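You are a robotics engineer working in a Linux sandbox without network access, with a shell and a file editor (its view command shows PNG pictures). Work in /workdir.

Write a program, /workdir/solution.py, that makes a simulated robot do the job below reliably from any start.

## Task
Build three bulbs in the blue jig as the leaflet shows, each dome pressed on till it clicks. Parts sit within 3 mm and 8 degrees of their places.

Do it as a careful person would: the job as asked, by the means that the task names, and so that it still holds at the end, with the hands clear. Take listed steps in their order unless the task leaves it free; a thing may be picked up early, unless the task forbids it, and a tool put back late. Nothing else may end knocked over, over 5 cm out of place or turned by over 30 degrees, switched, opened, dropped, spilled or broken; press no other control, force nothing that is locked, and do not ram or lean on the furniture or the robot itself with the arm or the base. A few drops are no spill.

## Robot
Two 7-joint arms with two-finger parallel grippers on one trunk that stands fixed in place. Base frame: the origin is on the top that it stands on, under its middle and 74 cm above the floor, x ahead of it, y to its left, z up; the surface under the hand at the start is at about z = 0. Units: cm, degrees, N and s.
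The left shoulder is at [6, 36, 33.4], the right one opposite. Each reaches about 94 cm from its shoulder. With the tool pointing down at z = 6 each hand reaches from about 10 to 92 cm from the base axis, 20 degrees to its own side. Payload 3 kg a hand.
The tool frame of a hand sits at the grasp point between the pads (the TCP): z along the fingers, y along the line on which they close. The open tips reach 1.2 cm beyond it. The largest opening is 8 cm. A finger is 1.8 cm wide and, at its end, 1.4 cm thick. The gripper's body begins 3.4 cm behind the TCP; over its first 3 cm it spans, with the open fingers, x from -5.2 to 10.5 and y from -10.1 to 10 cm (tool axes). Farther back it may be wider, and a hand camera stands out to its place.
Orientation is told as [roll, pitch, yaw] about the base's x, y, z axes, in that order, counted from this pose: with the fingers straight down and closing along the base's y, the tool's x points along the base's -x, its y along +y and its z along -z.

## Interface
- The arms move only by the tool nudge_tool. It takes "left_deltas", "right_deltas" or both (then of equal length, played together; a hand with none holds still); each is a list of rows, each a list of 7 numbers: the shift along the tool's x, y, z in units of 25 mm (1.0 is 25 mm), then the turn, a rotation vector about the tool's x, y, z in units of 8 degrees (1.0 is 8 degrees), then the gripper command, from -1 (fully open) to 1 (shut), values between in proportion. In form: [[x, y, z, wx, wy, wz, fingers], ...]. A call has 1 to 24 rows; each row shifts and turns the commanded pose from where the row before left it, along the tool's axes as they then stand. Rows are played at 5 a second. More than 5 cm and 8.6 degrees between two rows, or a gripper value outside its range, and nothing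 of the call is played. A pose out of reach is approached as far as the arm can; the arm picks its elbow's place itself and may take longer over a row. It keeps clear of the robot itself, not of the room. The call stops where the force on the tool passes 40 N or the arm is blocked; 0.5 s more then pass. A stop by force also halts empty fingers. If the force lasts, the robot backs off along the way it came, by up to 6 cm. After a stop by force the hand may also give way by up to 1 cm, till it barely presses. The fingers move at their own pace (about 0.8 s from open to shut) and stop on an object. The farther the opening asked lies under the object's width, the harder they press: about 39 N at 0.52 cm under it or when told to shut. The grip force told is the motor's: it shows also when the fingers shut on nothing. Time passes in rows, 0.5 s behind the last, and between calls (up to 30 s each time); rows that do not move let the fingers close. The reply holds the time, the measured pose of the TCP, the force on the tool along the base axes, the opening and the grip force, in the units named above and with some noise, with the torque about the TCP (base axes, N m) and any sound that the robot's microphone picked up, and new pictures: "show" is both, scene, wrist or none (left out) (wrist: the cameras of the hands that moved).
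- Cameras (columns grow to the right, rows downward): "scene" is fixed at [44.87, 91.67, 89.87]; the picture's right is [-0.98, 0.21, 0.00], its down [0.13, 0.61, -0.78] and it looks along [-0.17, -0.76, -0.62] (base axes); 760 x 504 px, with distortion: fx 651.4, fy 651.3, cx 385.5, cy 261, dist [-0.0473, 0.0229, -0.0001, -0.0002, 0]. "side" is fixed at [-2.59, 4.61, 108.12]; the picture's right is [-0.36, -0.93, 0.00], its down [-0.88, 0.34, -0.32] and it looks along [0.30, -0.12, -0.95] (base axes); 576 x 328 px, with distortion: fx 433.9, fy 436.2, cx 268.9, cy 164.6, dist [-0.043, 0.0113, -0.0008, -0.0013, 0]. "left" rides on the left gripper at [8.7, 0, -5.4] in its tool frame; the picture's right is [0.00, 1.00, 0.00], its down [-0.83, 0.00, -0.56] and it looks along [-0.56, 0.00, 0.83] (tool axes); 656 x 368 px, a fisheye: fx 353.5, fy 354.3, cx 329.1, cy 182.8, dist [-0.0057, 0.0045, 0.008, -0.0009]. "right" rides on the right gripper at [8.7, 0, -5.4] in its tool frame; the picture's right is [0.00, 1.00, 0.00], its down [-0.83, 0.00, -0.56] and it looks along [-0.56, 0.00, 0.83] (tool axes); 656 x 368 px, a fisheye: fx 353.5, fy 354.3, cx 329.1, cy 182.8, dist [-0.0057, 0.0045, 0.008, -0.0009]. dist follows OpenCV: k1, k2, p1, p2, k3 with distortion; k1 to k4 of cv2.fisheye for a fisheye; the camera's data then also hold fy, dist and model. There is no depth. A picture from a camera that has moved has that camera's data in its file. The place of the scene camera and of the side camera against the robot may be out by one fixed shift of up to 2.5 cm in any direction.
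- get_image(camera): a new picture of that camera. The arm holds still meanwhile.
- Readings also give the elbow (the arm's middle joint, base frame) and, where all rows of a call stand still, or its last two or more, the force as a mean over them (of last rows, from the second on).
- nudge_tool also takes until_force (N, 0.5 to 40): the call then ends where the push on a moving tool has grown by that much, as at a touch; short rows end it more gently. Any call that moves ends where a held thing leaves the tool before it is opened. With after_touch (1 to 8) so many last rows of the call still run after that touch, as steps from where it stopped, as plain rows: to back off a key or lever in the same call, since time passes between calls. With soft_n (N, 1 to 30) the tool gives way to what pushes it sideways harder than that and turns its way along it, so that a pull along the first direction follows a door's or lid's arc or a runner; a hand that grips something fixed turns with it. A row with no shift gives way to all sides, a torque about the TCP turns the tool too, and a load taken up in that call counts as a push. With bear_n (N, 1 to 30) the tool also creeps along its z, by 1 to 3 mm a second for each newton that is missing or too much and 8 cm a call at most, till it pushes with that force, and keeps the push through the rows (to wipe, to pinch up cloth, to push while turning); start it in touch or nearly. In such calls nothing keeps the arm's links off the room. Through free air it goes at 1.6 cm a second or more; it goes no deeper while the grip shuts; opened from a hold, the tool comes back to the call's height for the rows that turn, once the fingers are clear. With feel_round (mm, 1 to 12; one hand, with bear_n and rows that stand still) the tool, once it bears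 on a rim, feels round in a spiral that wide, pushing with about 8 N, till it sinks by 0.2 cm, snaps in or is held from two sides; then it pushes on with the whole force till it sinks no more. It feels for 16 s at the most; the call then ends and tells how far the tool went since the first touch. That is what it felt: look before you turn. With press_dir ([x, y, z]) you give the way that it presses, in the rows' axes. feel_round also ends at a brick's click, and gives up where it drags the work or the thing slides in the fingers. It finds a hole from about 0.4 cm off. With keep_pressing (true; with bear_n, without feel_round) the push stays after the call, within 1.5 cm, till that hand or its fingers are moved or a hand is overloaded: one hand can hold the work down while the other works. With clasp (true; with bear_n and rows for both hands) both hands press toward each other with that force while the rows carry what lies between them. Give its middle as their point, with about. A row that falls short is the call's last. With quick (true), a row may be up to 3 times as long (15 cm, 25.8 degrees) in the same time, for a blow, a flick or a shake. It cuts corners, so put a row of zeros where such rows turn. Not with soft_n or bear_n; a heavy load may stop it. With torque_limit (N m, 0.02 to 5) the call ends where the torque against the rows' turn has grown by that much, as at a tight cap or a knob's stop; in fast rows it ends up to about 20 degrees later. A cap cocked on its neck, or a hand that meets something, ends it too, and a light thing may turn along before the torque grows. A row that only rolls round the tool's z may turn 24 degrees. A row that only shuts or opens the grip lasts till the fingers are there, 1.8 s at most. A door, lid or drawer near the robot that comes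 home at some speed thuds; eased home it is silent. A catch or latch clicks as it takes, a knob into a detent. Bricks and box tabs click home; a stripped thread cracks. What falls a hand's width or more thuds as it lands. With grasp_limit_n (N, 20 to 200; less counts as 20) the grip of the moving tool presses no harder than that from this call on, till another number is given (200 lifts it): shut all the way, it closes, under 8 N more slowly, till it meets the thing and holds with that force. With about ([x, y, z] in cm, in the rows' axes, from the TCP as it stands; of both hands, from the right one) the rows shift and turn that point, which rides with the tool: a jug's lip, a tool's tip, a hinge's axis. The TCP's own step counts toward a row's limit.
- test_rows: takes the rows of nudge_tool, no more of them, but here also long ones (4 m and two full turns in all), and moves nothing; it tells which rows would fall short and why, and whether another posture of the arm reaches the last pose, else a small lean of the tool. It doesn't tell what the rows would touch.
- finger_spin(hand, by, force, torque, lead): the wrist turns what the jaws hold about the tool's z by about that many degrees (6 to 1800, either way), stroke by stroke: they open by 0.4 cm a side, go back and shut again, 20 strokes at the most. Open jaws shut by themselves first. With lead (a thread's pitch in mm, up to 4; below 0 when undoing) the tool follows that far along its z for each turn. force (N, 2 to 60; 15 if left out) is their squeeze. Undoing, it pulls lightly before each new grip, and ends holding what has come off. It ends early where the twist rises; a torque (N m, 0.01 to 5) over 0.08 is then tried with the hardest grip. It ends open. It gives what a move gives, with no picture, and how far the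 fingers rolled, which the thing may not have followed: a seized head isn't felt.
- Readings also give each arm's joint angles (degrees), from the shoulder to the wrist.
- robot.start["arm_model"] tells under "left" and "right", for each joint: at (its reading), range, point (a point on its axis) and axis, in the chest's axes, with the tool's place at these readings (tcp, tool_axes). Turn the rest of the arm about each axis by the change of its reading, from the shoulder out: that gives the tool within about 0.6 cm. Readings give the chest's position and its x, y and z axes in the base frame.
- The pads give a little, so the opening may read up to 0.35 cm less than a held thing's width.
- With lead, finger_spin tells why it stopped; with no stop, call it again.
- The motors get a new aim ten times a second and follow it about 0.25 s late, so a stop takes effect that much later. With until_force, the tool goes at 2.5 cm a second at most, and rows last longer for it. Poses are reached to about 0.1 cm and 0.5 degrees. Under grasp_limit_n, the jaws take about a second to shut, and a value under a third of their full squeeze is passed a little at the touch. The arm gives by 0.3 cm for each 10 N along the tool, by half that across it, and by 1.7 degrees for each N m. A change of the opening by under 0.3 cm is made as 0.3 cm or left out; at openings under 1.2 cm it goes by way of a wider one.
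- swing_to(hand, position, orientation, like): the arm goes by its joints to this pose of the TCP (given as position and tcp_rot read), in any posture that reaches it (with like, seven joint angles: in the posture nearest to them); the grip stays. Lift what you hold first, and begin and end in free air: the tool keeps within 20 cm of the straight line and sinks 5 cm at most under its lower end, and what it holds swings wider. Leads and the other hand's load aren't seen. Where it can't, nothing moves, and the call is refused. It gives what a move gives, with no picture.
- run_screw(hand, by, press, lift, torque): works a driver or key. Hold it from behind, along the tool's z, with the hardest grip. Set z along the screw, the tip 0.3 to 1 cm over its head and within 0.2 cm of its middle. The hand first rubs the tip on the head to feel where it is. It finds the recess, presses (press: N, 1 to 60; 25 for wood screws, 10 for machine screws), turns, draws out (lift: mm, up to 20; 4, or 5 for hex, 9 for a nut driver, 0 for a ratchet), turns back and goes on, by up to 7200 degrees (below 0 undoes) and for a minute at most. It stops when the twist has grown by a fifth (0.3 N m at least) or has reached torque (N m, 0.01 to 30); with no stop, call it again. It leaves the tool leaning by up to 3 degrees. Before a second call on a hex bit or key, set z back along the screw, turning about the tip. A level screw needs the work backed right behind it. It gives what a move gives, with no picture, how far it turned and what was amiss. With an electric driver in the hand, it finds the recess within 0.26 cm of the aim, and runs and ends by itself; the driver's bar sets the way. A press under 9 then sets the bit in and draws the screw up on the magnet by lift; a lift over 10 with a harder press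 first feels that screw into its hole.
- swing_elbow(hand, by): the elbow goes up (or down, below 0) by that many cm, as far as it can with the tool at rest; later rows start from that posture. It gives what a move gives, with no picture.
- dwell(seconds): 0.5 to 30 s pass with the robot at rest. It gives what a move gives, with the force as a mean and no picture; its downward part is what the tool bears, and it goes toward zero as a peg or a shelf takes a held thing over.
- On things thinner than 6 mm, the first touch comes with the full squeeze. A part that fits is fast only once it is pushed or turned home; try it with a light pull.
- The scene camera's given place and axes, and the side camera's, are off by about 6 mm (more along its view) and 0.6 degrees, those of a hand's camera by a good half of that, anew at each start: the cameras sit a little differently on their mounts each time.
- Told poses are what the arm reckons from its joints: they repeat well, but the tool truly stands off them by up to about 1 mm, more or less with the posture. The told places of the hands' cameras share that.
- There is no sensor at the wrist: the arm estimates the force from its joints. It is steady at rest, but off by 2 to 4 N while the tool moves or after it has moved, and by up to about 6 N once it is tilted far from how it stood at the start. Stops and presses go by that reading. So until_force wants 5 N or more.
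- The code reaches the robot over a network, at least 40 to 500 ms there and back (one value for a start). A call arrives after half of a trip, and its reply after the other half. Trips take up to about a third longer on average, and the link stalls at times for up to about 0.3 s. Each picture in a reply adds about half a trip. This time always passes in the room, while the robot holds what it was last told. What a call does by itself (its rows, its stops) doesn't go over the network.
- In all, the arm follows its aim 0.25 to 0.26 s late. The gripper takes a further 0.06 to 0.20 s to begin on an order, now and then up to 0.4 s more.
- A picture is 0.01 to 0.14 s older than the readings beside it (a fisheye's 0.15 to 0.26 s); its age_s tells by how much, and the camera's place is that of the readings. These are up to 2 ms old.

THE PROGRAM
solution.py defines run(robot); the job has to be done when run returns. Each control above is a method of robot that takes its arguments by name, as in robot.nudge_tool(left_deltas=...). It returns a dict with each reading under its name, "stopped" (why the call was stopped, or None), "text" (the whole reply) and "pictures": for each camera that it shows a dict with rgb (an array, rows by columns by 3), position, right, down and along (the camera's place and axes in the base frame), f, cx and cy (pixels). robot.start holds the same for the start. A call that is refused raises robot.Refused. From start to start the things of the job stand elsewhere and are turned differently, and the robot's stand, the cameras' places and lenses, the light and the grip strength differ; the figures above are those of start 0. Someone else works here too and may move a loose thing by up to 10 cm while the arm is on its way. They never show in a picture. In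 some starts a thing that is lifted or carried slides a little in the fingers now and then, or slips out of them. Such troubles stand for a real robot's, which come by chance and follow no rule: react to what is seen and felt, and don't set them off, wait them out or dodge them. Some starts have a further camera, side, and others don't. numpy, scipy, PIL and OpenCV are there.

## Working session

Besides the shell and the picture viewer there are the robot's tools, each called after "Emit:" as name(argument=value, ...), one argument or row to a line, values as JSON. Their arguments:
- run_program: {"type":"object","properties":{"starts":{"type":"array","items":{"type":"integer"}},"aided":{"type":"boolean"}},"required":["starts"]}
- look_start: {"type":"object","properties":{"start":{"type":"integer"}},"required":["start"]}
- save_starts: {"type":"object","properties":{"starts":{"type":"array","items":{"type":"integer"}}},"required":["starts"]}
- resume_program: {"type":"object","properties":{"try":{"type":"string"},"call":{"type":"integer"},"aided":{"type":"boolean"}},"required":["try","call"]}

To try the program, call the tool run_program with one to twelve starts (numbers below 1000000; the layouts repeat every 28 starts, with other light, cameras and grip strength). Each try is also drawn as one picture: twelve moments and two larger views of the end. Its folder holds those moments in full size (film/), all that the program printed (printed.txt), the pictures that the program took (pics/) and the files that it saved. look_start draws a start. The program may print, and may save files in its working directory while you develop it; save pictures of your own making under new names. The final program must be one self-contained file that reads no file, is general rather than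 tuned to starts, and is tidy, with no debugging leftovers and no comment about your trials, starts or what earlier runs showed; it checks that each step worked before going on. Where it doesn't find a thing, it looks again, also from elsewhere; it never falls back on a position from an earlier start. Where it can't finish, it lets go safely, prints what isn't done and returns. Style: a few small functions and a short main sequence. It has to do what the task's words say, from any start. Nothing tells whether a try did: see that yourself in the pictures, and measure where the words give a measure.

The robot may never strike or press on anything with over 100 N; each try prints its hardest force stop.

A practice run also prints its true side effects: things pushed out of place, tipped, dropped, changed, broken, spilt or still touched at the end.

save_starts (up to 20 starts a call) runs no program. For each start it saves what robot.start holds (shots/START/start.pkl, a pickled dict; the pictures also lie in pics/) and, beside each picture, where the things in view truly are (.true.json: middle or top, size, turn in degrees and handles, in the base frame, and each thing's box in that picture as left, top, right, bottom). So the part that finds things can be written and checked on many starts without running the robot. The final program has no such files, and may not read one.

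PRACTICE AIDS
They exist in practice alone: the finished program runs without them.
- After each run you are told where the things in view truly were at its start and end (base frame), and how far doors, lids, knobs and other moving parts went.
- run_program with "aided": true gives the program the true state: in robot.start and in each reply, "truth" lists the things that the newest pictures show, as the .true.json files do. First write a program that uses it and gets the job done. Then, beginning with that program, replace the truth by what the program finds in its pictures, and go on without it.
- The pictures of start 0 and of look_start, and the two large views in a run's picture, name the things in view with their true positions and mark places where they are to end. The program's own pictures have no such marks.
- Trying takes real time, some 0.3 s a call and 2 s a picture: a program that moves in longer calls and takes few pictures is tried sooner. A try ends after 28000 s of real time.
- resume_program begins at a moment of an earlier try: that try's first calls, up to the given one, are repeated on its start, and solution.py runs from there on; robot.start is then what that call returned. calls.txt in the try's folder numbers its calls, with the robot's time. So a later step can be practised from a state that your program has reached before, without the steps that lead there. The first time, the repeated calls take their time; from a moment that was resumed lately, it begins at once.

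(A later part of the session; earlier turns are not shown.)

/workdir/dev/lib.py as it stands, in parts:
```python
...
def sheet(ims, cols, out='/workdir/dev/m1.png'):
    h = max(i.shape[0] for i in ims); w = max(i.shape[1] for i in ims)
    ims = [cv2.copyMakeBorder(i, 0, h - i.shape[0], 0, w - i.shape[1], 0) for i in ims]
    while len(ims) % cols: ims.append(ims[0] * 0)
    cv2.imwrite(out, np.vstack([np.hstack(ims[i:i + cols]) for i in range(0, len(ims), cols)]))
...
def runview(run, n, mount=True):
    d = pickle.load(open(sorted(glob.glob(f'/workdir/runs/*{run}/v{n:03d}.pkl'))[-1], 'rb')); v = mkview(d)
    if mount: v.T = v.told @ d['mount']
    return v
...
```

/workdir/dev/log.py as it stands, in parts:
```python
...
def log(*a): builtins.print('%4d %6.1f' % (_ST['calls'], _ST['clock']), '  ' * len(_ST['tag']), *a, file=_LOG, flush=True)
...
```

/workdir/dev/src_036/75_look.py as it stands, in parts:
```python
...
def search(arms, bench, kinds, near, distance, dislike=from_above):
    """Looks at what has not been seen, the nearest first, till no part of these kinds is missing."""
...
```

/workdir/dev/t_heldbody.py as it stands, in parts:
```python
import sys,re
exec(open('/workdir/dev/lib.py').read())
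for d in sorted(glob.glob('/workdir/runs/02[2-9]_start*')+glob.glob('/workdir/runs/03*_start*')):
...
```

```bash
cd /workdir && cat src/35_solids.py src/55_shapes.py && ls runs/039_start146 runs/039_start146/pics | head -40; sed -n 425,460p runs/039_start146/calls.txt | cut -c1-200
```

```text
# ---------------------------------------------------------------- solids and clearance

def box(T, x, y, z):
    """A box in the frame T, from its spans along the axes."""
    spans = np.array([x, y, z], float)
    return inv(T @ pose(spans.mean(1))), (spans[:, 1] - spans[:, 0]) / 2


def drum(T, radius, z):
    """A cylinder round the z axis of the frame T."""
    return inv(T @ pose([0, 0, np.mean(z)])), np.array([radius, (z[1] - z[0]) / 2])


def clearance(balls, solids, cap=8.0):
    """How far each set of balls (..., n, 4: centre and radius) keeps from the solids, up to cap."""
    least = np.full(balls.shape[:-1], cap)
    centres = balls[..., :3].reshape(-1, 3)
    low, high = centres.min(0), centres.max(0)
    for to_solid, half in solids:
        middle = inv(to_solid)[:3, 3]
        if np.linalg.norm(middle - np.clip(middle, low, high)) > np.linalg.norm(half) + cap + 7:
            continue
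        p = np.abs(apply(to_solid, balls[..., :3]))
        if len(half) == 2:
            p = np.stack([np.hypot(p[..., 0], p[..., 1]), p[..., 2]], -1)
        p -= half
        depth = np.linalg.norm(np.maximum(p, 0), axis=-1) + np.minimum(p.max(-1), 0)
        least = np.minimum(least, depth - balls[..., 3])
    return least.min(-1)


def balls_of(points, radius):
    return np.hstack([points, np.full((len(points), 1), radius)])


def carried(T, balls):
    """Balls moved by a pose or by each of a stack of poses."""
    centres = np.einsum('...ij,nj->...ni', T[..., :3, :3], balls[:, :3]) + T[..., None, :3, 3]
    return np.concatenate([centres, np.broadcast_to(balls[:, 3:], centres.shape[:-1] + (1,))], -1)


PALM = np.vstack([
    balls_of(grid([-1.3, 1.3], np.linspace(-9.5, 9.5, 11), [-4.1]), 0.75),
    balls_of(grid([0], np.linspace(-8.2, 8.2, 7), [-5.8, -8.6]), 2.25),
    balls_of(grid([-4.65], [-1.05, 1.05], [-4.85, -7.2]), 0.75),
    balls_of(grid([9.3], [-0.6, 0.6], [-5.4]), 0.85),
    balls_of(grid([10], [-0.6, 0.6], [-6.4]), 0.7),
    [[-3.8, 0, -6, 1.55], [8.9, 0, -6.3, 1.8], [6, 0, -8, 1.5], [0, 0, -10.5, 3.3], [0, 0, -14, 4.6]],
    balls_of(grid([0], [-6.5, 6.5], [-13]), 2.6)])


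def finger_balls(opening):
    pad = balls_of(grid([-0.55, 0.55], opening / 2 + np.array([0.35, 1.05]), [0.85, -0.2]), 0.4)
    root = balls_of(grid([0], [opening / 2 + 1.4], [-1.4, -2.6]), 1.2)
    return np.vstack([pad, root, pad * [1, -1, 1, 1], root * [1, -1, 1, 1]])


def hand_balls(opening):
    return np.vstack([PALM, finger_balls(opening)])


def lowest(balls):
    return (balls[..., 2] - balls[..., 3]).min(-1)


# Balls round the links of the stretched arm: link, place from the shoulder, radius.
LINK_BALLS = np.array([
    [0, 0, 0, -15, 6], [0, 0, 0, -8, 6.3], [0, 0, 0, 0, 6.3], [0, 0, 7, 0, 6], [0, 0, -7, 0, 6],
    [1, 0, 0, 8, 6.5], [1, 0, 0, 15, 6], [2, 0, 0, 21, 6], [2, 3, 0, 27, 6],
    [2, 8.25, 5.5, 31.6, 5.8], [2, 8.25, -5.5, 31.6, 5.8], [3, 4, 0, 37, 6], [3, 0, 0, 42, 5.7],
    [4, 0, 0, 48, 5.5], [4, 0, 0, 55, 6], [4, 0, 5, 62, 5.7], [4, 0, -5, 62, 5.7],
    [4, 0, 6, 70, 5.3], [4, 0, -6, 70, 5.3], [4, 0, 0, 70, 5.3],
    [5, -8.8, 0, 68, 4.8], [5, -8.8, 0, 73, 4.8], [5, -8.8, 0, 65, 4.9]], float)


def apart(balls, others):
    """The least gap between each set of balls (n, a, 4) and the others (n or 1, b, 4)."""
    offsets = balls[:, :, None, :3] - others[:, None, :, :3]
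    return (np.sqrt((offsets ** 2).sum(-1)) - balls[:, :, None, 3] - others[:, None, :, 3]).min((1, 2))


def level(height):
    return box(pose(), (-30, 120), (-200, 200), (-20, height))


MAST = [drum(pose(), 5.3, (0, 6)), box(pose(), (-12, 8.1), (-3.4, 3.4), (5, 11)),
        box(pose([0, 0, 10], turn(Y, -10)), (-7, 1), (-2.5, 2.5), (0, 110))]
# ---------------------------------------------------------------- what the things look like

PITCH = 8.8             # between the jig's sockets
JIG_TOP, TRAY_TOP = 1.15, 0.6
TRAY_HALF = np.array([11.4, 7.15])

BODY_PROFILE = np.array([(0, 2.4), (1.18, 2.4), (2.85, 5.7), (2.85, 6.8), (0, 6.8)])
PLATE_PROFILE = np.array([(0, 0), (2.53, 0), (2.53, 0.15), (0, 0.15)])
KNOB_PROFILE = np.array([(0, 0.15), (0.6, 0.15), (0.6, 1.4), (0, 1.4)])
DOME_PROFILE = np.array([(0, 0), (2.55, 0)] + [(2.95 * np.cos(a), 1.15 + 2.95 * np.sin(a))
                                               for a in np.radians(np.linspace(-12, 90, 18))])


def body_edges(eye):
    outline = lathe_outline(BODY_PROFILE, eye)
    if eye[2] < -5:     # the cap stands before it
        return outline[np.min([passes(outline, eye, z) for z in (0, 1.2, 2.3)], 0) > 1.3]
    return np.concatenate([outline, hoop(2.68, 6.8, 1, eye, 36)]) if eye[2] > 9.5 else outline


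def plate_edges(eye):
    disc = lathe_outline(PLATE_PROFILE, eye)
    if eye[2] < 0:
        return disc
    return np.concatenate([disc[passes(disc, eye, 1.4) > 0.7], lathe_outline(KNOB_PROFILE, eye, 24) * [[1], [-1]]])


def dome_edges(eye):
    return lathe_outline(DOME_PROFILE, eye)


def jig_outline(eye):
    """The long sides of the jig's plate, and its ends beside the clamps; blue counts as bright."""
    edges = []
    for side in (1, -1):
        z = JIG_TOP if eye[1] * side < 2.97 else 0.0
        edges.append(line([-12.45, side * 2.97, z], [12.45, side * 2.97, z], -side * Y, eye, 40))
        z = JIG_TOP if eye[0] * side < 12.45 else 0.0
        edges += [line([side * 12.45, y * 1.5, z], [side * 12.45, y * 2.9, z], -side * X, eye, 4) for y in (1, -1)]
    edges = np.concatenate(edges)
    return edges[np.min([passes(edges, eye, z, i * PITCH * X) for i in (-1, 0, 1) for z in (2, 3.1)], 0) > 2]


def jig_rings(eye):
    """The near outer and the far inner edges of the sockets' lit tops."""
    edges = []
    for centre in np.outer([-1, 0, 1], PITCH * X):
        out = circle(1.0, 0.0, 40)
        toward, unslotted = out @ unit((eye - centre) * [1, 1, 0]), np.abs(out[:, 1]) > 0.4
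        edges += [hoop(1.8, 3.1, -1, eye, 40, centre)[unslotted & (toward > 0.3)],
                  hoop(1.13, 2.88, 1, eye, 40, centre)[unslotted & (toward < -0.3)]]
    return np.concatenate(edges)


def tray_edges(eye):
    """The outline of the dark tray."""
    edges = []
    for out, along in ((X, Y), (-X, Y), (Y, X), (-Y, X)):
        far, half = np.abs([out[:2], along[:2]]) @ TRAY_HALF
        middle = far * out + TRAY_TOP * (eye @ out < far) * Z
        edges.append(line(middle - half * along, middle + half * along, out, eye, 30))
    return np.concatenate(edges)


def driver_blocks(eye):
    """The driver's convex pieces from back to front, each with how green and how yellow it is."""
    board = [(grid([-0.8, 0.8], [-0.45, -0.29], [0, 3]), (1, 0))]
    coil = [(grid([-0.73, 0.73], [-0.29, 0.45], [0.1, 1.2]), (0, 1))]
    caps = [(np.vstack([circle(0.37, z, 12) + [x, 0.08, 0] for z in (1.7, 2.95)]), (0.3, 0)) for x in (-0.4, 0.4)]
    pieces = coil + caps if eye[2] > 1.5 else caps + coil
    return board + pieces if eye[1] > -0.29 else pieces + board


class Kind:
    """A kind of part. Its frame has its origin in the middle of its foot and z up along its axis."""

    def __init__(self, name, edges, middle, height, width, grip, seat, solids, balls, rests):
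        self.name, self.edges, self.solids, self.balls = name, edges, solids, np.vstack(balls)
        self.middle, self.height = middle * Z, height
        self.width = width          # between the fingers
        self.grip = grip            # how far above its foot the fingertips end: along its axis, and across it
        self.seat = seat            # how far above the top its foot is in a finished bulb
        self.rests = rests          # the poses in which it can lie on a level top, each with the yaws that differ


def lying(axis, angle, pivot, height, roll=0):
    """A part's pose when it is tipped over about the point at pivot on its axis, which comes to lie at height."""
    return pose(height * Z, turn(axis, angle) @ turn(Z, roll)) @ pose(-pivot * Z)


BODY = Kind('body', body_edges, 5.0, 6.8, 5.7, (4.4, 5.3), 1.2,
            lambda T: [drum(T, 1.4, (0, 2.8)), drum(T, 2.1, (2.8, 4.2)), drum(T, 2.85, (4.2, 6.8))],
            [[0, 0, 1.2, 1.2], [0, 0, 3.4, 1.6], balls_of(circle(1.9, 5.85, 10), 0.95)],
            [(pose(), [0]), (lying(Y, 72.5, 5.0, 2.5), range(0, 360, 20)), (lying(Y, 180, 6.8, 0), [0])])
DRIVER = Kind('driver', None, 1.5, 3.0, 0.9, (2.5, 1.0), 4.0,
              lambda T: [box(T, (-0.8, 0.8), (-0.45, 0.45), (0, 3))],
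              [balls_of(grid([-0.4, 0.4], [0], [0.45, 1.5, 2.55]), 0.45)],
              [(T, range(0, 360, 15)) for T in [pose()] + [lying(Y, 90, 1.5, height, roll) for roll, height in (
                  (0, 0.8), (90, 0.45), (180, 0.8), (270, 0.45))]])
PLATE = Kind('plate', plate_edges, 0.15, 1.4, 1.2, (0.4, 0.4), 7.1,
             lambda T: [drum(T, 2.55, (0, 0.15)), drum(T, 0.6, (0, 1.4))],
             [balls_of(circle(2.2, 0.35, 16), 0.35), [0, 0, 0.7, 0.7]],
             [(pose(), [0])])
DOME = Kind('dome', dome_edges, 1.15, 4.1, 5.9, (0.5, 0.5), 7.35,
            lambda T: [drum(T, 2.95, (0, 2.7)), drum(T, 2.5, (2.7, 4.1))],
            [balls_of(circle(1.8, 1.15, 10), 1.15), [0, 0, 2.1, 2.0]],
            [(pose(), [0])])
KINDS = [BODY, DRIVER, PLATE, DOME]


class Part:
    def __init__(self, kind, T, match=1.0, distance=0.0):
        self.kind, self.T = kind, T
        self.match, self.distance = match, distance     # how well it fitted its picture, and from how far
        self.inspected = False                          # whether it has been seen from nearby, its turn included
        self.moved = False                              # whether the robot has set it down where it is
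        self.missed = []                                # arms and tool poses with which it wasn't picked up

    def update(self, new):
        """Takes over a new sighting. A round part that has kept its place has also kept its turn."""
        tipped = abs(tilt_of(new.T) - tilt_of(self.T)) > 20
        if self.kind is not new.kind or tipped or np.linalg.norm(new.middle - self.middle) > 0.8:
            self.inspected = False
        elif self.upright and self.kind is not DRIVER:
            new.T = pose(new.T[:3, 3], self.T[:3, :3])
        self.kind, self.T, self.match, self.distance = new.kind, new.T, new.match, new.distance

    @property
    def middle(self):
        return apply(self.T, self.kind.middle)

    @property
    def upright(self):
        return tilt_of(self.T) < 20

    @property
    def on_head(self):
        return tilt_of(self.T) > 135

    @property
    def solids(self):
        return self.kind.solids(self.T)

    @property
    def hull(self):
        balls = carried(self.T, self.kind.balls)
        return (balls[:, None, :3] + balls[:, None, 3:] * unit(grid(*[[-1, 0, 1]] * 3))).reshape(-1, 3)
runs/039_start146:
bench.pkl
calls.pkl
calls.txt
film
film.png
last.pkl
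log.txt
pics
printed.txt
solution.py
trace.txt
v001.pkl
v002.pkl
v003.pkl
v004.pkl
v005.pkl
v006.pkl
v007.pkl
v008.pkl
v009.pkl
v010.pkl
v011.pkl
v012.pkl
v013.pkl
v014.pkl
v015.pkl
v016.pkl
v017.pkl
v018.pkl
v019.pkl
v020.pkl
v021.pkl
v022.pkl
v023.pkl
v024.pkl
v025.pkl
v026.pkl
v027.pkl
v028.pkl
425 735.9 s dwell
426 736.0 s get_image
427 736.9 s nudge_tool
428 739.4 s nudge_tool
429 741.0 s nudge_tool
430 742.5 s nudge_tool
431 745.6 s swing_to
432 747.4 s swing_to
433 749.1 s swing_to
434 750.5 s swing_to
435 751.7 s dwell
436 751.8 s get_image
437 752.8 s nudge_tool
438 753.9 s nudge_tool
439 756.7 s nudge_tool
440 757.9 s nudge_tool
441 759.1 s nudge_tool
442 761.0 s swing_to
443 765.8 s swing_to
444 766.9 s dwell
445 767.0 s get_image
446 768.9 s swing_to
447 770.0 s dwell
448 770.1 s get_image
449 771.4 s swing_to
450 772.5 s dwell
451 772.6 s get_image
452 773.7 s nudge_tool
453 778.4 s swing_to
454 779.8 s swing_to
455 780.6 s nudge_tool
456 782.7 s nudge_tool
457 785.5 s nudge_tool
458 787.1 s nudge_tool
459 788.4 s nudge_tool
460 790.8 s swing_to
```

```bash
cd /workdir && cat dev/lib.py dev/relstat.py && diff <(cat dev/src_036/*.py) <(cat src/*.py) | head -150
```

```text
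import pickle, time, glob, json, sys, os
for _f in sorted(glob.glob('/workdir/src/*.py')): exec(compile(open(_f).read(), _f, 'exec'))
np.set_printoptions(precision=2, suppress=True, linewidth=200)
def loadview(f, off=None):
    d = pickle.load(open(f, 'rb')); v = View(d['pic'], tool=pose(d['p'], d['R'])); v.d = d
    if off is not None: v.T = v.told @ twist(off)
    return v
def draw(view, pts, centre=None, size=200, s=4, gain=1.0, col=None):
    im = np.clip(view.rgb[:, :, ::-1] * gain, 0, 255).astype(np.uint8)
    px = [view.project(p) if p.shape[-1] == 3 else p for p in pts]
    c = np.concatenate([p.reshape(-1, 2) for p in px]).mean(0) if centre is None else view.project(centre)
    w, h = (size, size) if np.isscalar(size) else size
    o = np.round(c - [w / 2, h / 2])
    M = np.array([[s, 0, -o[0] * s], [0, s, -o[1] * s]], float)
    im = cv2.warpAffine(im, M, (int(w * s), int(h * s)), flags=cv2.INTER_CUBIC)
    cols = [(0, 0, 255), (0, 255, 0), (255, 255, 0), (255, 0, 255), (0, 255, 255), (255, 128, 0)]
    for i, p in enumerate(px):
        for q in p.reshape(-1, 2): cv2.circle(im, tuple(int(a) for a in np.round((q - o) * s * 4)), 4, cols[i % 6], -1, cv2.LINE_AA, 2)
    return im[::-1, ::-1].copy()
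def sheet(ims, cols, out='/workdir/dev/m1.png'):
    h = max(i.shape[0] for i in ims); w = max(i.shape[1] for i in ims)
    ims = [cv2.copyMakeBorder(i, 0, h - i.shape[0], 0, w - i.shape[1], 0) for i in ims]
    while len(ims) % cols: ims.append(ims[0] * 0)
    cv2.imwrite(out, np.vstack([np.hstack(ims[i:i + cols]) for i in range(0, len(ims), cols)]))
def mkview(d, off=None):
    v = View(d['pic']); v.tool = pose(d['p'], d['R']); v.d = d
    if off is not None: v.T = v.told @ twist(off)
    if 'w' in d: hide_fingers(v, v.tool, d['w'])
    return v
def loadview(f, off=None): return mkview(pickle.load(open(f, 'rb')), off)
def show_edges(v, shape, T, size=260, s=2.5, gain=1.0, centre=None):
    e = shape(apply(inv(T), v.eye)); P = apply(T, e[:, 0]); ok = v.shows(v.project(P))
    return draw(v, [P[~ok], P[ok]], size=size, s=s, gain=gain, centre=centre)
def things(d):
    tr=d.get('truth') or []
    return tr['things'] if isinstance(tr,dict) else tr
def runview(run, n, mount=True):
    d = pickle.load(open(sorted(glob.glob(f'/workdir/runs/*{run}/v{n:03d}.pkl'))[-1], 'rb')); v = mkview(d)
    if mount: v.T = v.told @ d['mount']
    return v
def calls_of(run):
    f=open(sorted(glob.glob(f'/workdir/runs/*{run}/calls.pkl'))[-1],'rb'); out=[]
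    try:
        while True: out.append(pickle.load(f))
    except EOFError: return out
import glob,re,sys,numpy as np
np.set_printoptions(precision=3,suppress=True)
def vec(s): return np.array(s.split(),float)
for kind in sys.argv[1].split(','):
  for grp in sys.argv[2:]:
    H=[];S=[];R=[];stop=[]
    for d in sorted(sum((glob.glob(f'/workdir/runs/{g}_start*') for g in grp.split(',')),[])):
        L=open(d+'/log.txt').read().split('\n')
        for a,b,c in zip(L,L[1:],L[2:]):
            if f'HELD {kind}' in a and 'SEAT' in b:
                h=vec(re.search(r'\] err \[([^\]]*)\]',a).group(1)); s=vec(re.search(r'err \[([^\]]*)\]',b).group(1)); r=vec(re.search(r'REL \[([^\]]*)\]',b).group(1))
                if np.abs(r).max()<1: H.append(h);S.append(s);R.append(r); m=re.search(r'foot (\S+)',c); stop.append(bool(m) and float(m.group(1))>{'body':2,'driver':4.6,'plate':7.5,'dome':7.7}[kind])
    print(kind,grp,len(H),'held',np.mean(H,0),np.std(H,0),'seat',np.mean(S,0),np.std(S,0),'rel',np.mean(R,0),np.std(R,0),'stops',sum(stop))
897c897
<         self.grip = grip            # how far above its foot the fingertips end
---
>         self.grip = grip            # how far above its foot the fingertips end: along its axis, and across it
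907c907
< BODY = Kind('body', body_edges, 5.0, 6.8, 5.7, 5.15, 1.2,
---
> BODY = Kind('body', body_edges, 5.0, 6.8, 5.7, (4.4, 5.3), 1.2,
911c911
< DRIVER = Kind('driver', None, 1.5, 3.0, 0.9, 2.5, 4.0,
---
> DRIVER = Kind('driver', None, 1.5, 3.0, 0.9, (2.5, 1.0), 4.0,
916c916
< PLATE = Kind('plate', plate_edges, 0.15, 1.4, 1.2, 0.4, 7.1,
---
> PLATE = Kind('plate', plate_edges, 0.15, 1.4, 1.2, (0.4, 0.4), 7.1,
920c920
< DOME = Kind('dome', dome_edges, 1.15, 4.1, 5.9, 0.5, 7.35,
---
> DOME = Kind('dome', dome_edges, 1.15, 4.1, 5.9, (0.5, 0.5), 7.35,
1240a1241
>         self.strokes = []           # from where and by how much the robot has tried to drag parts
1389c1390
<         R, grip = pointing(angle, lean), part.kind.grip - abs(lean) / 60 * (part.kind is DRIVER)
---
>         R, grip = pointing(angle, lean), np.interp(abs(lean), [0, 90], part.kind.grip)
1402c1403,1405
<         yield Grasp(BODY, inv(body.T) @ above(T, (finger_balls(0), tips)), play, 2.4)
---
>         T = above(T, (finger_balls(0), tips))
>         if clearance(carried(T, PALM), body.solids) > GRAZING:
>             yield Grasp(BODY, inv(body.T) @ T, play, 2.4)
1492c1495,1496
<             cost = pick_cost + place_cost + extra + later(goal) + np.abs(pick - place)[2:6].max() / 100
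---
>             change = np.abs(pick - place)
>             cost = pick_cost + place_cost + extra + later(goal) + change[2:6].max() / 100 + 5 * (change[0] > 150)
1563c1567
< def plan_freeing(arms, bench, part):
---
> def plan_freeing(arms, bench, part, enough=4):
1572c1576
<     plan = plan_shifting(arms, bench, part)
---
>     plan = plan_shifting(arms, bench, part, enough=enough)
1582a1587,1616
> def drag_shifts(arms, bench, part):
>     """The ways in which the part is free to slide: first those after which it can be grasped, and the roomiest."""
>     def free(shift):
>         gaps = clearance(np.array([balls + [*(share * shift[:2]), 0.2, 0] for share in (0, 0.3, 0.6, 1)]), solids)
>         return gaps.min() > min(gaps[0], 0) - 0.1 and gaps[-1] > 0 and tried.count(tuple(shift)) < 2
> 
>     def still_tight(shift):
>         there = Part(part.kind, shifted(part.T, shift))
>         parts = [there if other is part else other for other in bench.parts]
>         return plan_freeing(arms, bench.but(parts=parts, margin=TIGHT), there, 0) is None
> 
>     solids, balls, shifts = bench.solids([part]), carried(part.T, part.kind.balls), circle(5, 0, 12)
>     room = clearance(balls_of(part.middle * [1, 1, 0] + 7 * Z + shifts, 0)[:, None], solids + arms[0].keep_out, 20.0)
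>     tried = [tuple(shift) for middle, shift in bench.strokes if np.linalg.norm(middle - part.middle) < 1]
>     return sorted(filter(free, shifts[np.argsort(-room)]), key=still_tight)[:5]
> 
> 
> def drag_points(part, shift):
>     """Where the fingertips may start: on the part's middle or its end; behind a body, or else on top of its rim."""
>     balls, way = carried(part.T, part.kind.balls), unit(shift)
>     if part.kind is BODY:
>         axis, high = part.T[:3, 2], balls[balls[:, 2] + balls[:, 3] > 3.2]
>         behind = (high[:, 3] - (high[:, :3] - part.middle) @ way).max() + 1.7
>         rim = apply(part.T, BODY.height * Z) + BODY.width / 2 * unit(Z - axis[2] * axis)
>         return part.middle - behind * way + 0.8 * Z, rim - 0.4 * way
>     tops = balls[:, :3] + balls[:, 3:] * Z
>     tops = tops[tops[:, 2] > tops[:, 2].max() - 0.1]
>     return tops.mean(0), tops[(tops @ shift).argmax()]
> 
> 
1584c1618
<     """A stroke that draws the part out of a place that is too tight for a grasp: by its middle, or by its end."""
---
>     """A stroke that draws the part out of a place that is too tight for a grasp."""
1587,1600c1621,1629
<     solids, hand, balls = bench.solids([part]), hand_balls(0), carried(part.T, part.kind.balls)
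<     tops = balls[:, :3] + balls[:, 3:] * Z
<     tops = tops[tops[:, 2] > tops[:, 2].max() - 0.1]
<     shifts = circle(5, 0, 12)
<     room = clearance(balls_of(part.middle * [1, 1, 0] + 7 * Z + shifts, 0)[:, None], solids + arms[0].keep_out, 20.0)
<     for by_end, shift in product((False, True), shifts[np.argsort(-room)[:5]]):
<         if clearance(np.vstack([balls + [*(share * shift[:2]), 0.2, 0] for share in (0.3, 0.6, 1)]), solids) > 0:
<             point = tops[(tops @ shift).argmax()] if by_end else tops.mean(0)
<             starts = [touching(point, pointing(*way)) for way in grid(range(0, 360, 15), [0, 20, -20, 35, -35, 50, 55])]
<             visits = [(*visit(arm, T, above_part(T), hand, solids, TIGHT), arm, T) for T in starts for arm in arms
<                       if room_on_way(T, shifted(T, shift), hand, solids) > TIGHT]
<             strokes = [Stroke(cost, arm, part, q, T, shift) for q, cost, arm, T in visits if q is not None]
<             if strokes:
<                 return min(strokes, key=lambda stroke: stroke.cost)
---
>     solids, hand = bench.solids([part]), hand_balls(0)
>     for choice, shift in product((0, 1), drag_shifts(arms, bench, part)):
>         point = drag_points(part, shift)[choice]
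>         starts = [touching(point, pointing(*way)) for way in grid(range(0, 360, 15), [0, 20, -20, 35, -35, 50, 55])]
>         visits = [(*visit(arm, T, above_part(T), hand, solids, TIGHT), arm, T) for T in starts for arm in arms
>                   if room_on_way(T, shifted(T, shift), hand, solids) > TIGHT]
>         strokes = [Stroke(cost, arm, part, q, T, shift) for q, cost, arm, T in visits if q is not None]
>         if strokes:
>             return min(strokes, key=lambda stroke: stroke.cost)
1802c1831
<     for slide in np.arange(0, 1.7 if held.kind is BODY else 1, 0.4):
---
>     for slide in np.arange(0, 2.5 if held.kind is BODY else 1, 0.4):
1829c1858,1859
<     """Finds how the part really sits between the fingers."""
---
>     """Finds how the part really sits between the fingers. Of a body held by its cap, too little can be seen."""
>     held = arm.held
1831,1833c1861,1863
<         raise Stuck(f'the {arm.held.kind.name} has slipped out of the fingers')
<     if arm.held.kind is DRIVER:
<         T, match = fit_held_driver(view, arm.tool, arm.held)
---
>         raise Stuck(f'the {held.kind.name} has slipped out of the fingers')
>     if held.kind is DRIVER:
>         T, held.match = fit_held_driver(view, arm.tool, held)
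1835,1838c1865,1867
<         T, match = fit_held_white_part(view, arm.tool, arm.held, arm.width)
<     arm.held.match = match
<     if match > (0.75 if arm.held.kind is DRIVER else 0.45):
<         arm.held.T = T
---
>         T, held.match = fit_held_white_part(view, arm.tool, held, arm.width)
>     if held.match > (0.75 if held.kind is DRIVER else 0.45) and arm.width > held.kind.width / 2:
>         held.T = T
1938c1967
<         feel(arm, shifted(T, -0.7 * Z))
---
>         feel(arm, shifted(T, -(3 if part.kind is BODY else 0.7) * Z))
1948a1978
>     bench.strokes.append((part.middle, stroke.shift))
1951,1954c1981,1985
<     if approach(arm, shifted(stroke.start, 0.7 * Z)) or feel(arm, shifted(stroke.start, -0.5 * Z)):
<         arm.move(shifted(arm.sent, -0.1 * Z))
<         feel(arm, shifted(arm.sent, stroke.shift), 10)
<         part.T = shifted(part.T, (arm.tool - stroke.start)[:3, 3] * [1, 1, 0])
---
>     if not approach(arm, shifted(stroke.start, 0.7 * Z)):
>         feel(arm, shifted(stroke.start, -0.5 * Z))
>     arm.move(shifted(arm.sent, -0.1 * Z))
>     feel(arm, shifted(arm.sent, stroke.shift), 10)
>     part.T = shifted(part.T, (arm.tool - stroke.start)[:3, 3] * [1, 1, 0])
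1963c1994
<     if gap(inv(arm.held.T), plan.grasp.tool)[1] > 14:
```

```bash
cd /workdir && grep -n "" runs/039_start146/trace.txt | sed -n 430,452p | cut -c1-260; python3 - <<'EOF'
exec(open('/workdir/dev/lib.py').read())
ims=[]
for n in range(65,71):
    try:
        v=runview('039_start146',n); im=v.rgb[:,:,::-1].astype(np.uint8).copy(); cv2.putText(im,str(n),(10,30),0,1,(0,0,255),2); ims.append(im)
    except Exception as e: print(n,e)
sheet(ims,2)
EOF
```

```text
430: 430  742.5 pick r nudge n4 g0.00  T[ 38.29 -72.61  10.12][0.1 0.  0. ] w5.62 F [ 1. -0.  0.]   
431: 431  745.6  r swing off2 T[ 46.55 -68.01  20.98][-12.7 -31.3 -11. ] w5.62 F [0. 0. 2.] [-55.   3.  26. 144.  77.  -0. -95.]  
432: 432  747.4  r swing off9 T[ 42.22 -61.29  21.64][-18.9 -27.3 -19.2] w5.62 F [ 1. -0.  1.] [ -49.   -3.   30.  146.  114.  -14. -117.]  
433: 433  749.1  r swing off7 T[ 36.23 -48.89  20.02][-15.6 -13.8 -24.2] w5.62 F [ 1. -1.  2.] [ -54.   -7.   46.  147.  155.  -27. -142.]  
434: 434  750.5  r swing off2 T[ 29.25 -42.95  10.39][  0.    0.  -44.9] w5.62 F [ 1. -1.  2.] [ -74.   12.   66.  155.  152.  -23. -117.]  
435: 435  751.7 insert r dwell  T[ 29.26 -42.95  10.4 ][ -0.   -0.1 -44.8] w5.62 F [ 1. -2.  2.]   
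436: 436  751.7 insert r get_i  T[ 29.26 -42.95  10.4 ][ -0.   -0.1 -44.8] w5.62 F [ 1. -2.  2.]   
437: 437  752.8 insert r nudge n1 g0.00  T[ 29.31 -43.02  10.42][  0.7   0.3 -44.8] w5.62 F [2. 0. 2.]   
438: 438  753.9 insert r nudge n2 g0.00 until=8 T[ 29.33 -43.01   9.15][  0.7   0.4 -44.8] w5.62 F [ 2. -0.  2.]   
439: 439  756.7 insert r nudge n11 g0.00 until=6 T[ 29.37 -42.98   6.6 ][  0.7   0.3 -44.7] w5.62 F [ 1. -1.  4.]  stopped in row 11  
440: 440  757.9 insert r nudge n1 g7.17 grasp=25 T[ 29.49 -42.87   6.56][  0.9   0.2 -44.7] w7.13 F [5. 3. 0.]   
441: 441  759.1 insert r nudge n3 g7.17  T[ 29.35 -43.    10.41][  0.5   0.2 -44.7] w7.24 F [2. 0. 2.]   
442: 442  761.0 check r swing off7 T[ 36.28 -48.87  20.06][-15.7 -13.9 -24.1] w7.24 F [1. 1. 0.] [ -47.   -7.   40.  148.  153.  -28. -139.]  
443: 443  765.8 check r swing off40 T[ 33.22 -44.11  12.35][  5.   33.8 -16.3] w7.24 F [ 4. -1.  3.] [ 23.  -0. -40. 154.  -0.  61.   0.]  
444: 444  766.9 check r dwell  T[ 33.23 -44.09  12.34][  5.   33.8 -16.3] w7.24 F [ 4. -1.  3.]   
445: 445  766.9 check r get_i  T[ 33.23 -44.09  12.34][  5.   33.8 -16.3] w7.24 F [ 4. -1.  3.]   
446: 446  768.9 check r swing off1 T[ 33.29 -44.14  18.34][  5.1  34.  -16.2] w7.24 F [ 4. -3.  2.] [ -9.  -9.  -8. 152.  -1.  72.   1.]  
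447: 447  770.0 check r dwell  T[ 33.29 -44.14  18.33][  5.1  34.  -16.2] w7.24 F [ 4. -3.  2.]   thud
448: 448  770.0 check r get_i  T[ 33.29 -44.14  18.33][  5.1  34.  -16.2] w7.24 F [ 4. -3.  2.]   
449: 449  771.4 check r swing off0 T[ 33.27 -44.08  26.37][  5.1  33.9 -16.2] w7.24 F [ 2. -4.  2.] [-12. -19.  -4. 147.  -1.  86.   1.]  
450: 450  772.5 check r dwell  T[ 33.29 -44.08  26.35][  5.1  34.1 -16.2] w7.24 F [ 3. -4.  2.]   
451: 451  772.5 check r get_i  T[ 33.29 -44.08  26.35][  5.1  34.1 -16.2] w7.24 F [ 3. -4.  2.]   
452: 452  773.7 check r nudge n1 g7.80 grasp=25 T[ 33.29 -44.08  26.35][  5.1  34.  -16.2] w7.81 F [ 3. -4.  2.]   
```

View /workdir/dev/m1.png

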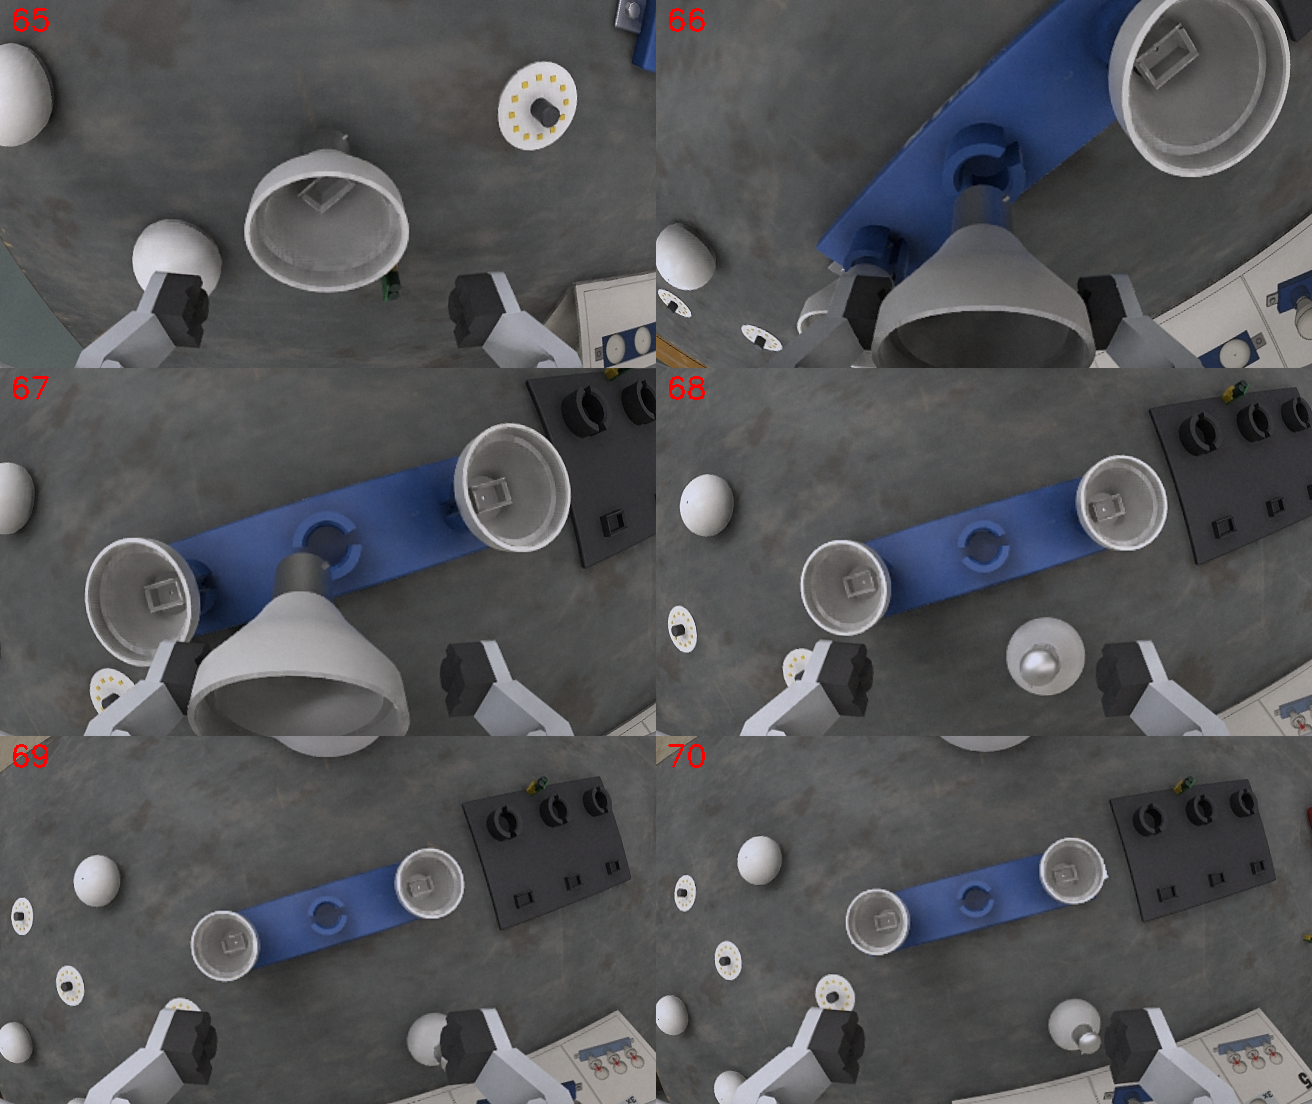

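```bash
cd /workdir && cat dev/carry.py; cat dev/log.py; grep -h "HELD body" runs/03[789]_start*/log.txt | head -5 | cut -c1-220
```

```text
import sys
exec(open('/workdir/dev/lib.py').read())
import collections
rows=[]
for run in sys.argv[1:]:
  for d in sorted(glob.glob(f'/workdir/runs/{run}_start*')):
    tr=[l.split() for l in open(d+'/trace.txt')]
    calls=calls_of(d.split('/')[-1])
    seq=[];prev=None
    for t,(c,a,r) in zip(tr,calls):
        if c=='swing_to':
            h=a['hand']; w=r[h+'_width']; ff=r[h+'_finger_force']
            if ff>5 and w>0.5:
                R=Rotation.from_euler('xyz',r[h+'_tcp_rot'],True).as_matrix()
                if not seq: q0=np.array(prev[h+'_joint angles']); n0=t[0]
                seq.append(np.degrees(np.arccos(R[2,2]))); q1=np.array(r[h+'_joint angles']); ww=w
        elif seq:
            rows.append((d.split('/')[-1],n0,len(seq),max(seq),ww,np.abs(q1-q0))); seq=[]
        prev=r
print(len(rows), collections.Counter(r[2] for r in rows))
for r in rows:
    if r[3]>70: print(r[0],r[1],r[2],'tilt %.0f w%.1f'%(r[3],r[4]),r[5].round())


# ======== dev logging
import pickle, time, traceback, builtins
np.set_printoptions(precision=2, suppress=True, linewidth=220)
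LIMIT = 2000
_LOG = open('log.txt', 'w'); _ST = {'clock': 0, 'truth': None, 'n': 0, 'calls': 0, 'tag': []}; _T0 = time.time()
def log(*a): builtins.print('%4d %6.1f' % (_ST['calls'], _ST['clock']), '  ' * len(_ST['tag']), *a, file=_LOG, flush=True)
def fmt(a):
    if isinstance(a, Part): return '<%s %s yaw%.0f tilt%.1f m%.2f d%.0f>' % (a.kind.name, a.T[:3, 3], yaw_of(a.T[:3, 0]), tilt_of(a.T), a.match, a.distance)
    if isinstance(a, Kind): return a.name
    if isinstance(a, Stroke): return '<stroke %s %s %s %s>' % (a.arm.name, fmt(a.part), fmt(a.start), a.shift)
    if isinstance(a, Arm): return a.name
    if isinstance(a, Plan): return '<plan %s %s cost%.1f sock%s goal%s g%s>' % (a.arm.name, fmt(a.part), a.cost, a.socket, a.goal[:3, 3], rotvec(a.grasp.tool[:3, :3] @ DOWN).round())
    if isinstance(a, np.ndarray) and a.shape == (4, 4): return 'T%s%s' % (a[:3, 3], rotvec(a[:3, :3] if a[2, 2] > 0 else a[:3, :3] @ DOWN).round(1))
    if isinstance(a, (View, Bench)) or callable(a): return ''
    if isinstance(a, (list, tuple)): return '' if a and isinstance(a[0], (Arm, View)) else '[' + ' '.join(fmt(x) for x in a) + ']'
    if isinstance(a, float): return '%.2f' % a
    return str(a)
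def _wrap(name, enter):
    f = globals().get(name)
    if f is None: return
    def g(*a, **k):
        if enter: log(name, *[fmt(x) for x in a])
        _ST['tag'].append(name); t = time.process_time()
        try: r = f(*a, **k)
        except Stuck as e: log('STUCK', e); raise
        finally: _ST['tag'].pop()
        if r is not None or not enter: log('=' if enter else name + ' =', fmt(r), '(%.1fs)' % (time.process_time() - t) if time.process_time() - t > 3 else '')
        return r
    globals()[name] = g
for _n in 'find_jig calibrate search inspect pick set_down insert check recover put_aside drag'.split(): _wrap(_n, True)
for _n in 'fit_mount pocket_turn press'.split(): _wrap(_n, False)
_call = Arm.call
_TR = open('trace.txt', 'w'); _CALLS = open('calls.pkl', 'wb')
def _c(self, control, **a):
    q0 = self.joints
    if _ST['clock'] > LIMIT: raise SystemExit
    try: r = _call(self, control, **a)
    except Stuck as e:
        log('REFUSED', control, self.name, 'from', fmt(self.tool), q0, 'to', np.array(a.get('position')), np.array(a.get('like')), 'other', self.other.joints, 'w', self.width); raise
    _ST['calls'] += 1; _ST['clock'] = r.get('clock', _ST['clock'])
    pickle.dump((control, a, {k: v for k, v in r.items() if k not in ('pictures', 'text')}), _CALLS); _CALLS.flush()
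    rows = a.get(self.name + '_deltas')
    what = ('n%d g%.2f ' % (len(rows), 4 - 4 * rows[0][6]) + ' '.join('%s=%s' % (k[:5], v) for k, v in a.items() if 'deltas' not in k)) if rows else ('off%.0f' % np.abs(self.joints - a['like']).max() if 'like' in a else '')
    builtins.print('%4d %6.1f' % (_ST['calls'], _ST['clock']), '/'.join(_ST['tag'][-1:]), self.name[0], control[:5], what, fmt(self.tool), 'w%.2f' % self.width, 'F', self.told(self.name + '_ft_force').round(0), self.joints.round() if 'like' in a else '', str(r.get('stopped') or '')[:18], r.get('heard') or '', file=_TR, flush=True)
    if r.get('stopped') or r.get('heard'): log('!', str(r.get('stopped'))[11:17], str(r.get('stopped'))[30:70].replace('the force on the tool changed', 'F'), r.get('heard') or '', self.tool[:3, 3], 'w', self.width, 'foot %.2f' % (self.tool @ self.held.T)[2, 3] if self.held else '')
    if control == 'get_image':
        _ST['n'] += 1; tr = r.get('truth'); tr = tr['things'] if isinstance(tr, dict) else tr
        pickle.dump(dict(pic=r['pictures'][self.name], p=self.tool[:3, 3], R=self.tool[:3, :3], arm=self.name, w=self.width, truth=tr, q=self.joints, qo=self.other.joints,
                         mount=self.mount, tag='/'.join(_ST['tag']), held=self.held and (self.held.kind.name, self.held.T)), open('v%03d.pkl' % _ST['n'], 'wb'))
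        _ST['truth'] = tr
        log('pic', _ST['n'], self.name[0], fmt(self.tool))
    return r
Arm.call = _c
_run = run
def run(robot):
    try: _run(robot)
    except Exception: log(traceback.format_exc()); raise
    finally: log('real', time.time() - _T0, 'cpu', time.process_time())
_route = Arm.route
def _r2(self, goal, solids):
    try: return _route(self, goal, solids)
    except Stuck: log('NO ROUTE', self.name, self.joints, goal, self.chain.tool(np.array([self.joints, goal]))[:, :3, 3].ravel()); raise
Arm.route = _r2

def _true(kind, near):
    ts = [t for t in _ST['truth'] or [] if t['name'].endswith(kind.name)]
    t = min(ts, key=lambda t: np.linalg.norm(np.array(t['centre']) - near), default=None)
    return t
def _err(part, T):
    c = apply(T, part.kind.height / 2 * Z); t = _true(part.kind, c)
    if t is None: return np.full(3, np.nan), ''
    return c - t['centre'], 'tilt %.1f/%s yaw %.0f/%s' % (tilt_of(T), t.get('tilt'), yaw_of(T[:3, 0]), t.get('yaw'))
_refit = refit
def refit(view, bench, part):
    old = part.T; r = _refit(view, bench, part); e, n = _err(part, part.T)
    log('REFIT', part.kind.name, r, 'moved', part.T[:3, 3] - old[:3, 3], 'err', e, n); return r
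_mh = measure_held
def measure_held(arm, view, **k):
    old = arm.held.T; _mh(arm, view, **k); e, n = _err(arm.held, arm.tool @ arm.held.T); e0, _ = _err(arm.held, arm.tool @ old); _ST['he'] = e; _ST['R'] = arm.tool[:3, :3]
    log('HELD0' if k else 'HELD', arm.held.kind.name, 'm%.2f w%.2f' % (arm.held.match, arm.width), 'prior err', e0 @ _ST['R'], 'err', e @ _ST['R'], n)
_ms = measure_seat
def measure_seat(view, bench, socket, kind):
    r = _ms(view, bench, socket, kind); est = bench.seat(BODY, socket)[:3, 3] + r + 3.4 * Z
    t = _true(BODY, est) if bench.bulbs[socket] else None
    tc = np.array(t['centre']) if t else np.array([round(bench.jig[0, 3] - .2) + .2, round(bench.jig[1, 3]) - (socket - 1) * PITCH, 4.6])
    log('SEAT shift', r, 'err', (est - tc) @ _ST['R'], 'REL', (est - tc - _ST['he']) @ _ST['R']); return r
def _dump(name, arms, bench):
    P = lambda p: (p.kind.name, p.T, p.match, p.distance)
    pickle.dump(dict(jig=bench.jig,tray=bench.tray,fixed=bench.fixed,screens=bench.screens,seen=bench.seen,parts=[P(p) for p in bench.parts],bulbs=[[P(p) for p in b] for b in bench.bulbs],mounts=[a.mount for a in arms],failed=[a.failed for a in arms]),open(name,'wb'))
_cp = choose_plan
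def choose_plan(arms, bench, kind):
    _dump('last.pkl', arms, bench); t = time.process_time(); r = _cp(arms, bench, kind)
    if time.process_time() - t > 15: log('NOTE plan%.0fs' % (time.process_time() - t))
    return r
_fa = fit_all
def fit_all(arms, bench, kind):
    if kind is BODY:
        _dump('bench.pkl', arms, bench)
    log('=====', kind.name, [len(bench.loose(k)) for k in KINDS]); _fa(arms, bench, kind)
_fib = find_in_body
def find_in_body(view, body):
    d = _fib(view, body); t = _true(DRIVER, body[:3, 3] + 4 * Z) or dict(centre=[0, 0, 0], yaw=0)
    log('INBODY', d and '%s axis %s m%.2f' % (d.middle - body[:3, 3] * [1, 1, 0], d.T[:3, 2], d.match), 'TRUE', np.array(t['centre']) - body[:3, 3] * [1, 1, 0], t.get('tilt'), t['yaw'], t.get('foot_top_z'))
    return d
_wrap('stroke_upright', True)
 103  222.9    HELD body m0.89 w5.70 prior err [-0.06 -0.07  0.04] err [-0.1  -0.17  0.01] tilt 1.0/1 yaw -90/-90.0
 127  263.7    HELD body m0.81 w5.70 prior err [-0.04  0.04  0.05] err [-0.19  0.01  0.02] tilt 0.6/1 yaw -90/89.0
 158  323.5    HELD body m0.85 w5.70 prior err [0.04 0.03 0.07] err [-0.03  0.06  0.04] tilt 0.5/0 yaw 90/90.0
 131  239.5    HELD body m0.84 w5.67 prior err [-0.13  0.    0.11] err [-0.13  0.08  0.04] tilt 1.0/0 yaw 90/89.0
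 153  270.2    HELD body m0.85 w5.71 prior err [-0.1  -0.03  0.09] err [-0.06  0.05  0.05] tilt 1.1/1 yaw 90/-91.0
```

```bash
cd /workdir && cat > dev/slides.py <<'EOF'
import glob,re,sys,numpy as np
np.set_printoptions(precision=2,suppress=True,linewidth=200)
for grp in sys.argv[2:]:
    kind=sys.argv[1]; sl=[]; out=[]; n=0
    for d in sorted(sum((glob.glob(f'/workdir/runs/{g}_start*') for g in grp.split(',')),[])):
        L=open(d+'/log.txt').read().split('\n'); cur=None; first=False
        for l in L:
            m=re.search(r' pick <plan \w+ <(\w+) .*tilt([\d.]+)',l)
            if m: cur=m.group(1); up=float(m.group(2))<20; first=True; n+=cur==kind
            if cur==kind and first and f'HELD {kind}' in l:
                e=np.array(re.search(r'prior err \[([^\]]*)\]',l).group(1).split(),float); first=False
                if np.linalg.norm(e)>0.45: sl.append((d[-12:],round(np.linalg.norm(e),2),'' if up else 'lying'))
            if cur==kind and 'STUCK' in l and ('left the tool' in l or 'slipped' in l): out.append((d[-12:],l.split()[0],'' if up else 'lying')); cur=None
    print(grp,'picks',n,'slides',len(sl),sorted(s[1] for s in sl),'out',len(out),out)
EOF
python3 dev/slides.py body 022,023,024,026,029,032,035,036 037,038,039; python3 dev/slides.py plate 022,023,024,026,029,032,035,036; python3 dev/slides.py driver 022,023,024,026,029,032,035,036;python3 dev/slides.py dome 022,023,024,026,029,032,035,036
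```

```text
022,023,024,026,029,032,035,036 picks 0 slides 0 [] out 0 []
037,038,039 picks 0 slides 0 [] out 0 []
022,023,024,026,029,032,035,036 picks 0 slides 0 [] out 0 []
022,023,024,026,029,032,035,036 picks 0 slides 0 [] out 0 []
022,023,024,026,029,032,035,036 picks 0 slides 0 [] out 0 []
```

```bash
cd /workdir && grep -h " pick" runs/036_start309/log.txt | head -3 | cut -c1-200; grep -h -i "stuck\|!" runs/036_start3*/log.txt | grep -v "F by" | cut -c1-140 | awk '{$1="";$2="";print}' | cut -c1-60 | sort | uniq -c | sort -rn | head -12
```

```text
  65  125.0  pick  <plan left <plate [ 19.07 -32.47  -0.01] yaw0 tilt0.0 m1.00 d21> cost11.7 sockNone goal[ 14.19 -11.01   0.  ] g[ -33.   -9. -147.]>
  89  178.2  pick  <plan left <body [18.4   4.12 -0.11] yaw-85 tilt0.0 m0.92 d21> cost3.3 sock0 goal[ 29.17 -14.21   1.2 ] g[-0. -0. 45.]>
 112  213.1  pick  <plan left <body [42.53  3.41 -0.08] yaw3 tilt0.0 m0.94 d21> cost0.9 sock1 goal[ 29.19 -23.01   1.2 ] g[ -0.   0. -15.]>
      3   STUCK the plate is gone
      3   STUCK the left hand didn't get to its place
      3   STUCK the fingers have missed the plate
      1   STUCK the fingers have missed the dome
      1   STUCK the driver isn't where it was
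      1   STUCK the driver can't be made out
      1   STUCK the dome is gone
      1   STUCK the body isn't where it was
      1   STUCK the body is gone
      1   ! row 5 the held thing left the tool; the comman [17.2 6.3
      1   ! row 3 the held thing left the tool; the comman [44.15 8.
      1   ! row 3 the held thing left the tool; the comman [38.69 -2
```

```bash
cd /workdir && sed -i "s/r' pick <plan/r' pick +<plan/" dev/slides.py && python3 dev/slides.py body 022,023,024,026,029,032,035,036 037,038,039; for k in plate driver dome; do python3 dev/slides.py $k 022,023,024,026,029,032,035,036; done
```

```text
022,023,024,026,029,032,035,036 picks 399 slides 8 [np.float64(0.48), np.float64(0.54), np.float64(0.54), np.float64(0.56), np.float64(0.92), np.float64(1.03), np.float64(1.47), np.float64(1.7)] out 1 [('029_start188', '221', 'lying')]
037,038,039 picks 78 slides 1 [np.float64(3.37)] out 0 []
022,023,024,026,029,032,035,036 picks 324 slides 5 [np.float64(0.46), np.float64(0.51), np.float64(0.53), np.float64(0.53), np.float64(0.57)] out 2 [('024_start138', '314', ''), ('035_start292', '396', '')]
022,023,024,026,029,032,035,036 picks 442 slides 6 [np.float64(0.45), np.float64(0.47), np.float64(0.57), np.float64(0.73), np.float64(0.75), np.float64(0.79)] out 2 [('032_start197', '374', ''), ('035_start288', '153', '')]
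022,023,024,026,029,032,035,036 picks 295 slides 0 [] out 0 []
```

```bash
cd /workdir && sed -i "s/if cur==kind and 'STUCK' in l and ('left the tool' in l or 'slipped' in l)/if cur==kind and ('left the tool' in l or 'slipped' in l or 'thud' in l)/; s/sorted(s\[1\] for s in sl)/sorted(float(s[1]) for s in sl)/" dev/slides.py && python3 dev/slides.py body 022,023,024,026,029,032,035,036 037,038,039; for k in plate driver dome; do python3 dev/slides.py $k 022,023,024,026,029,032,035,036; done
```

```text
022,023,024,026,029,032,035,036 picks 399 slides 8 [0.48, 0.54, 0.54, 0.56, 0.92, 1.03, 1.47, 1.7] out 11 [('022_start113', '220', ''), ('022_start128', '184', ''), ('026_start172', '150', ''), ('026_start172', '220', 'lying'), ('026_start173', '150', ''), ('029_start184', '186', ''), ('029_start188', '221', 'lying'), ('036_start325', '73', ''), ('036_start325', '113', ''), ('036_start325', '236', 'lying'), ('036_start325', '298', '')]
037,038,039 picks 78 slides 1 [3.37] out 2 [('037_start184', '131', ''), ('039_start146', '447', '')]
022,023,024,026,029,032,035,036 picks 324 slides 5 [0.46, 0.51, 0.53, 0.53, 0.57] out 3 [('024_start138', '314', ''), ('032_start195', '351', ''), ('035_start292', '396', '')]
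022,023,024,026,029,032,035,036 picks 442 slides 6 [0.45, 0.47, 0.57, 0.73, 0.75, 0.79] out 3 [('026_start170', '221', ''), ('032_start197', '374', ''), ('035_start288', '153', '')]
022,023,024,026,029,032,035,036 picks 295 slides 0 [] out 0 []
```

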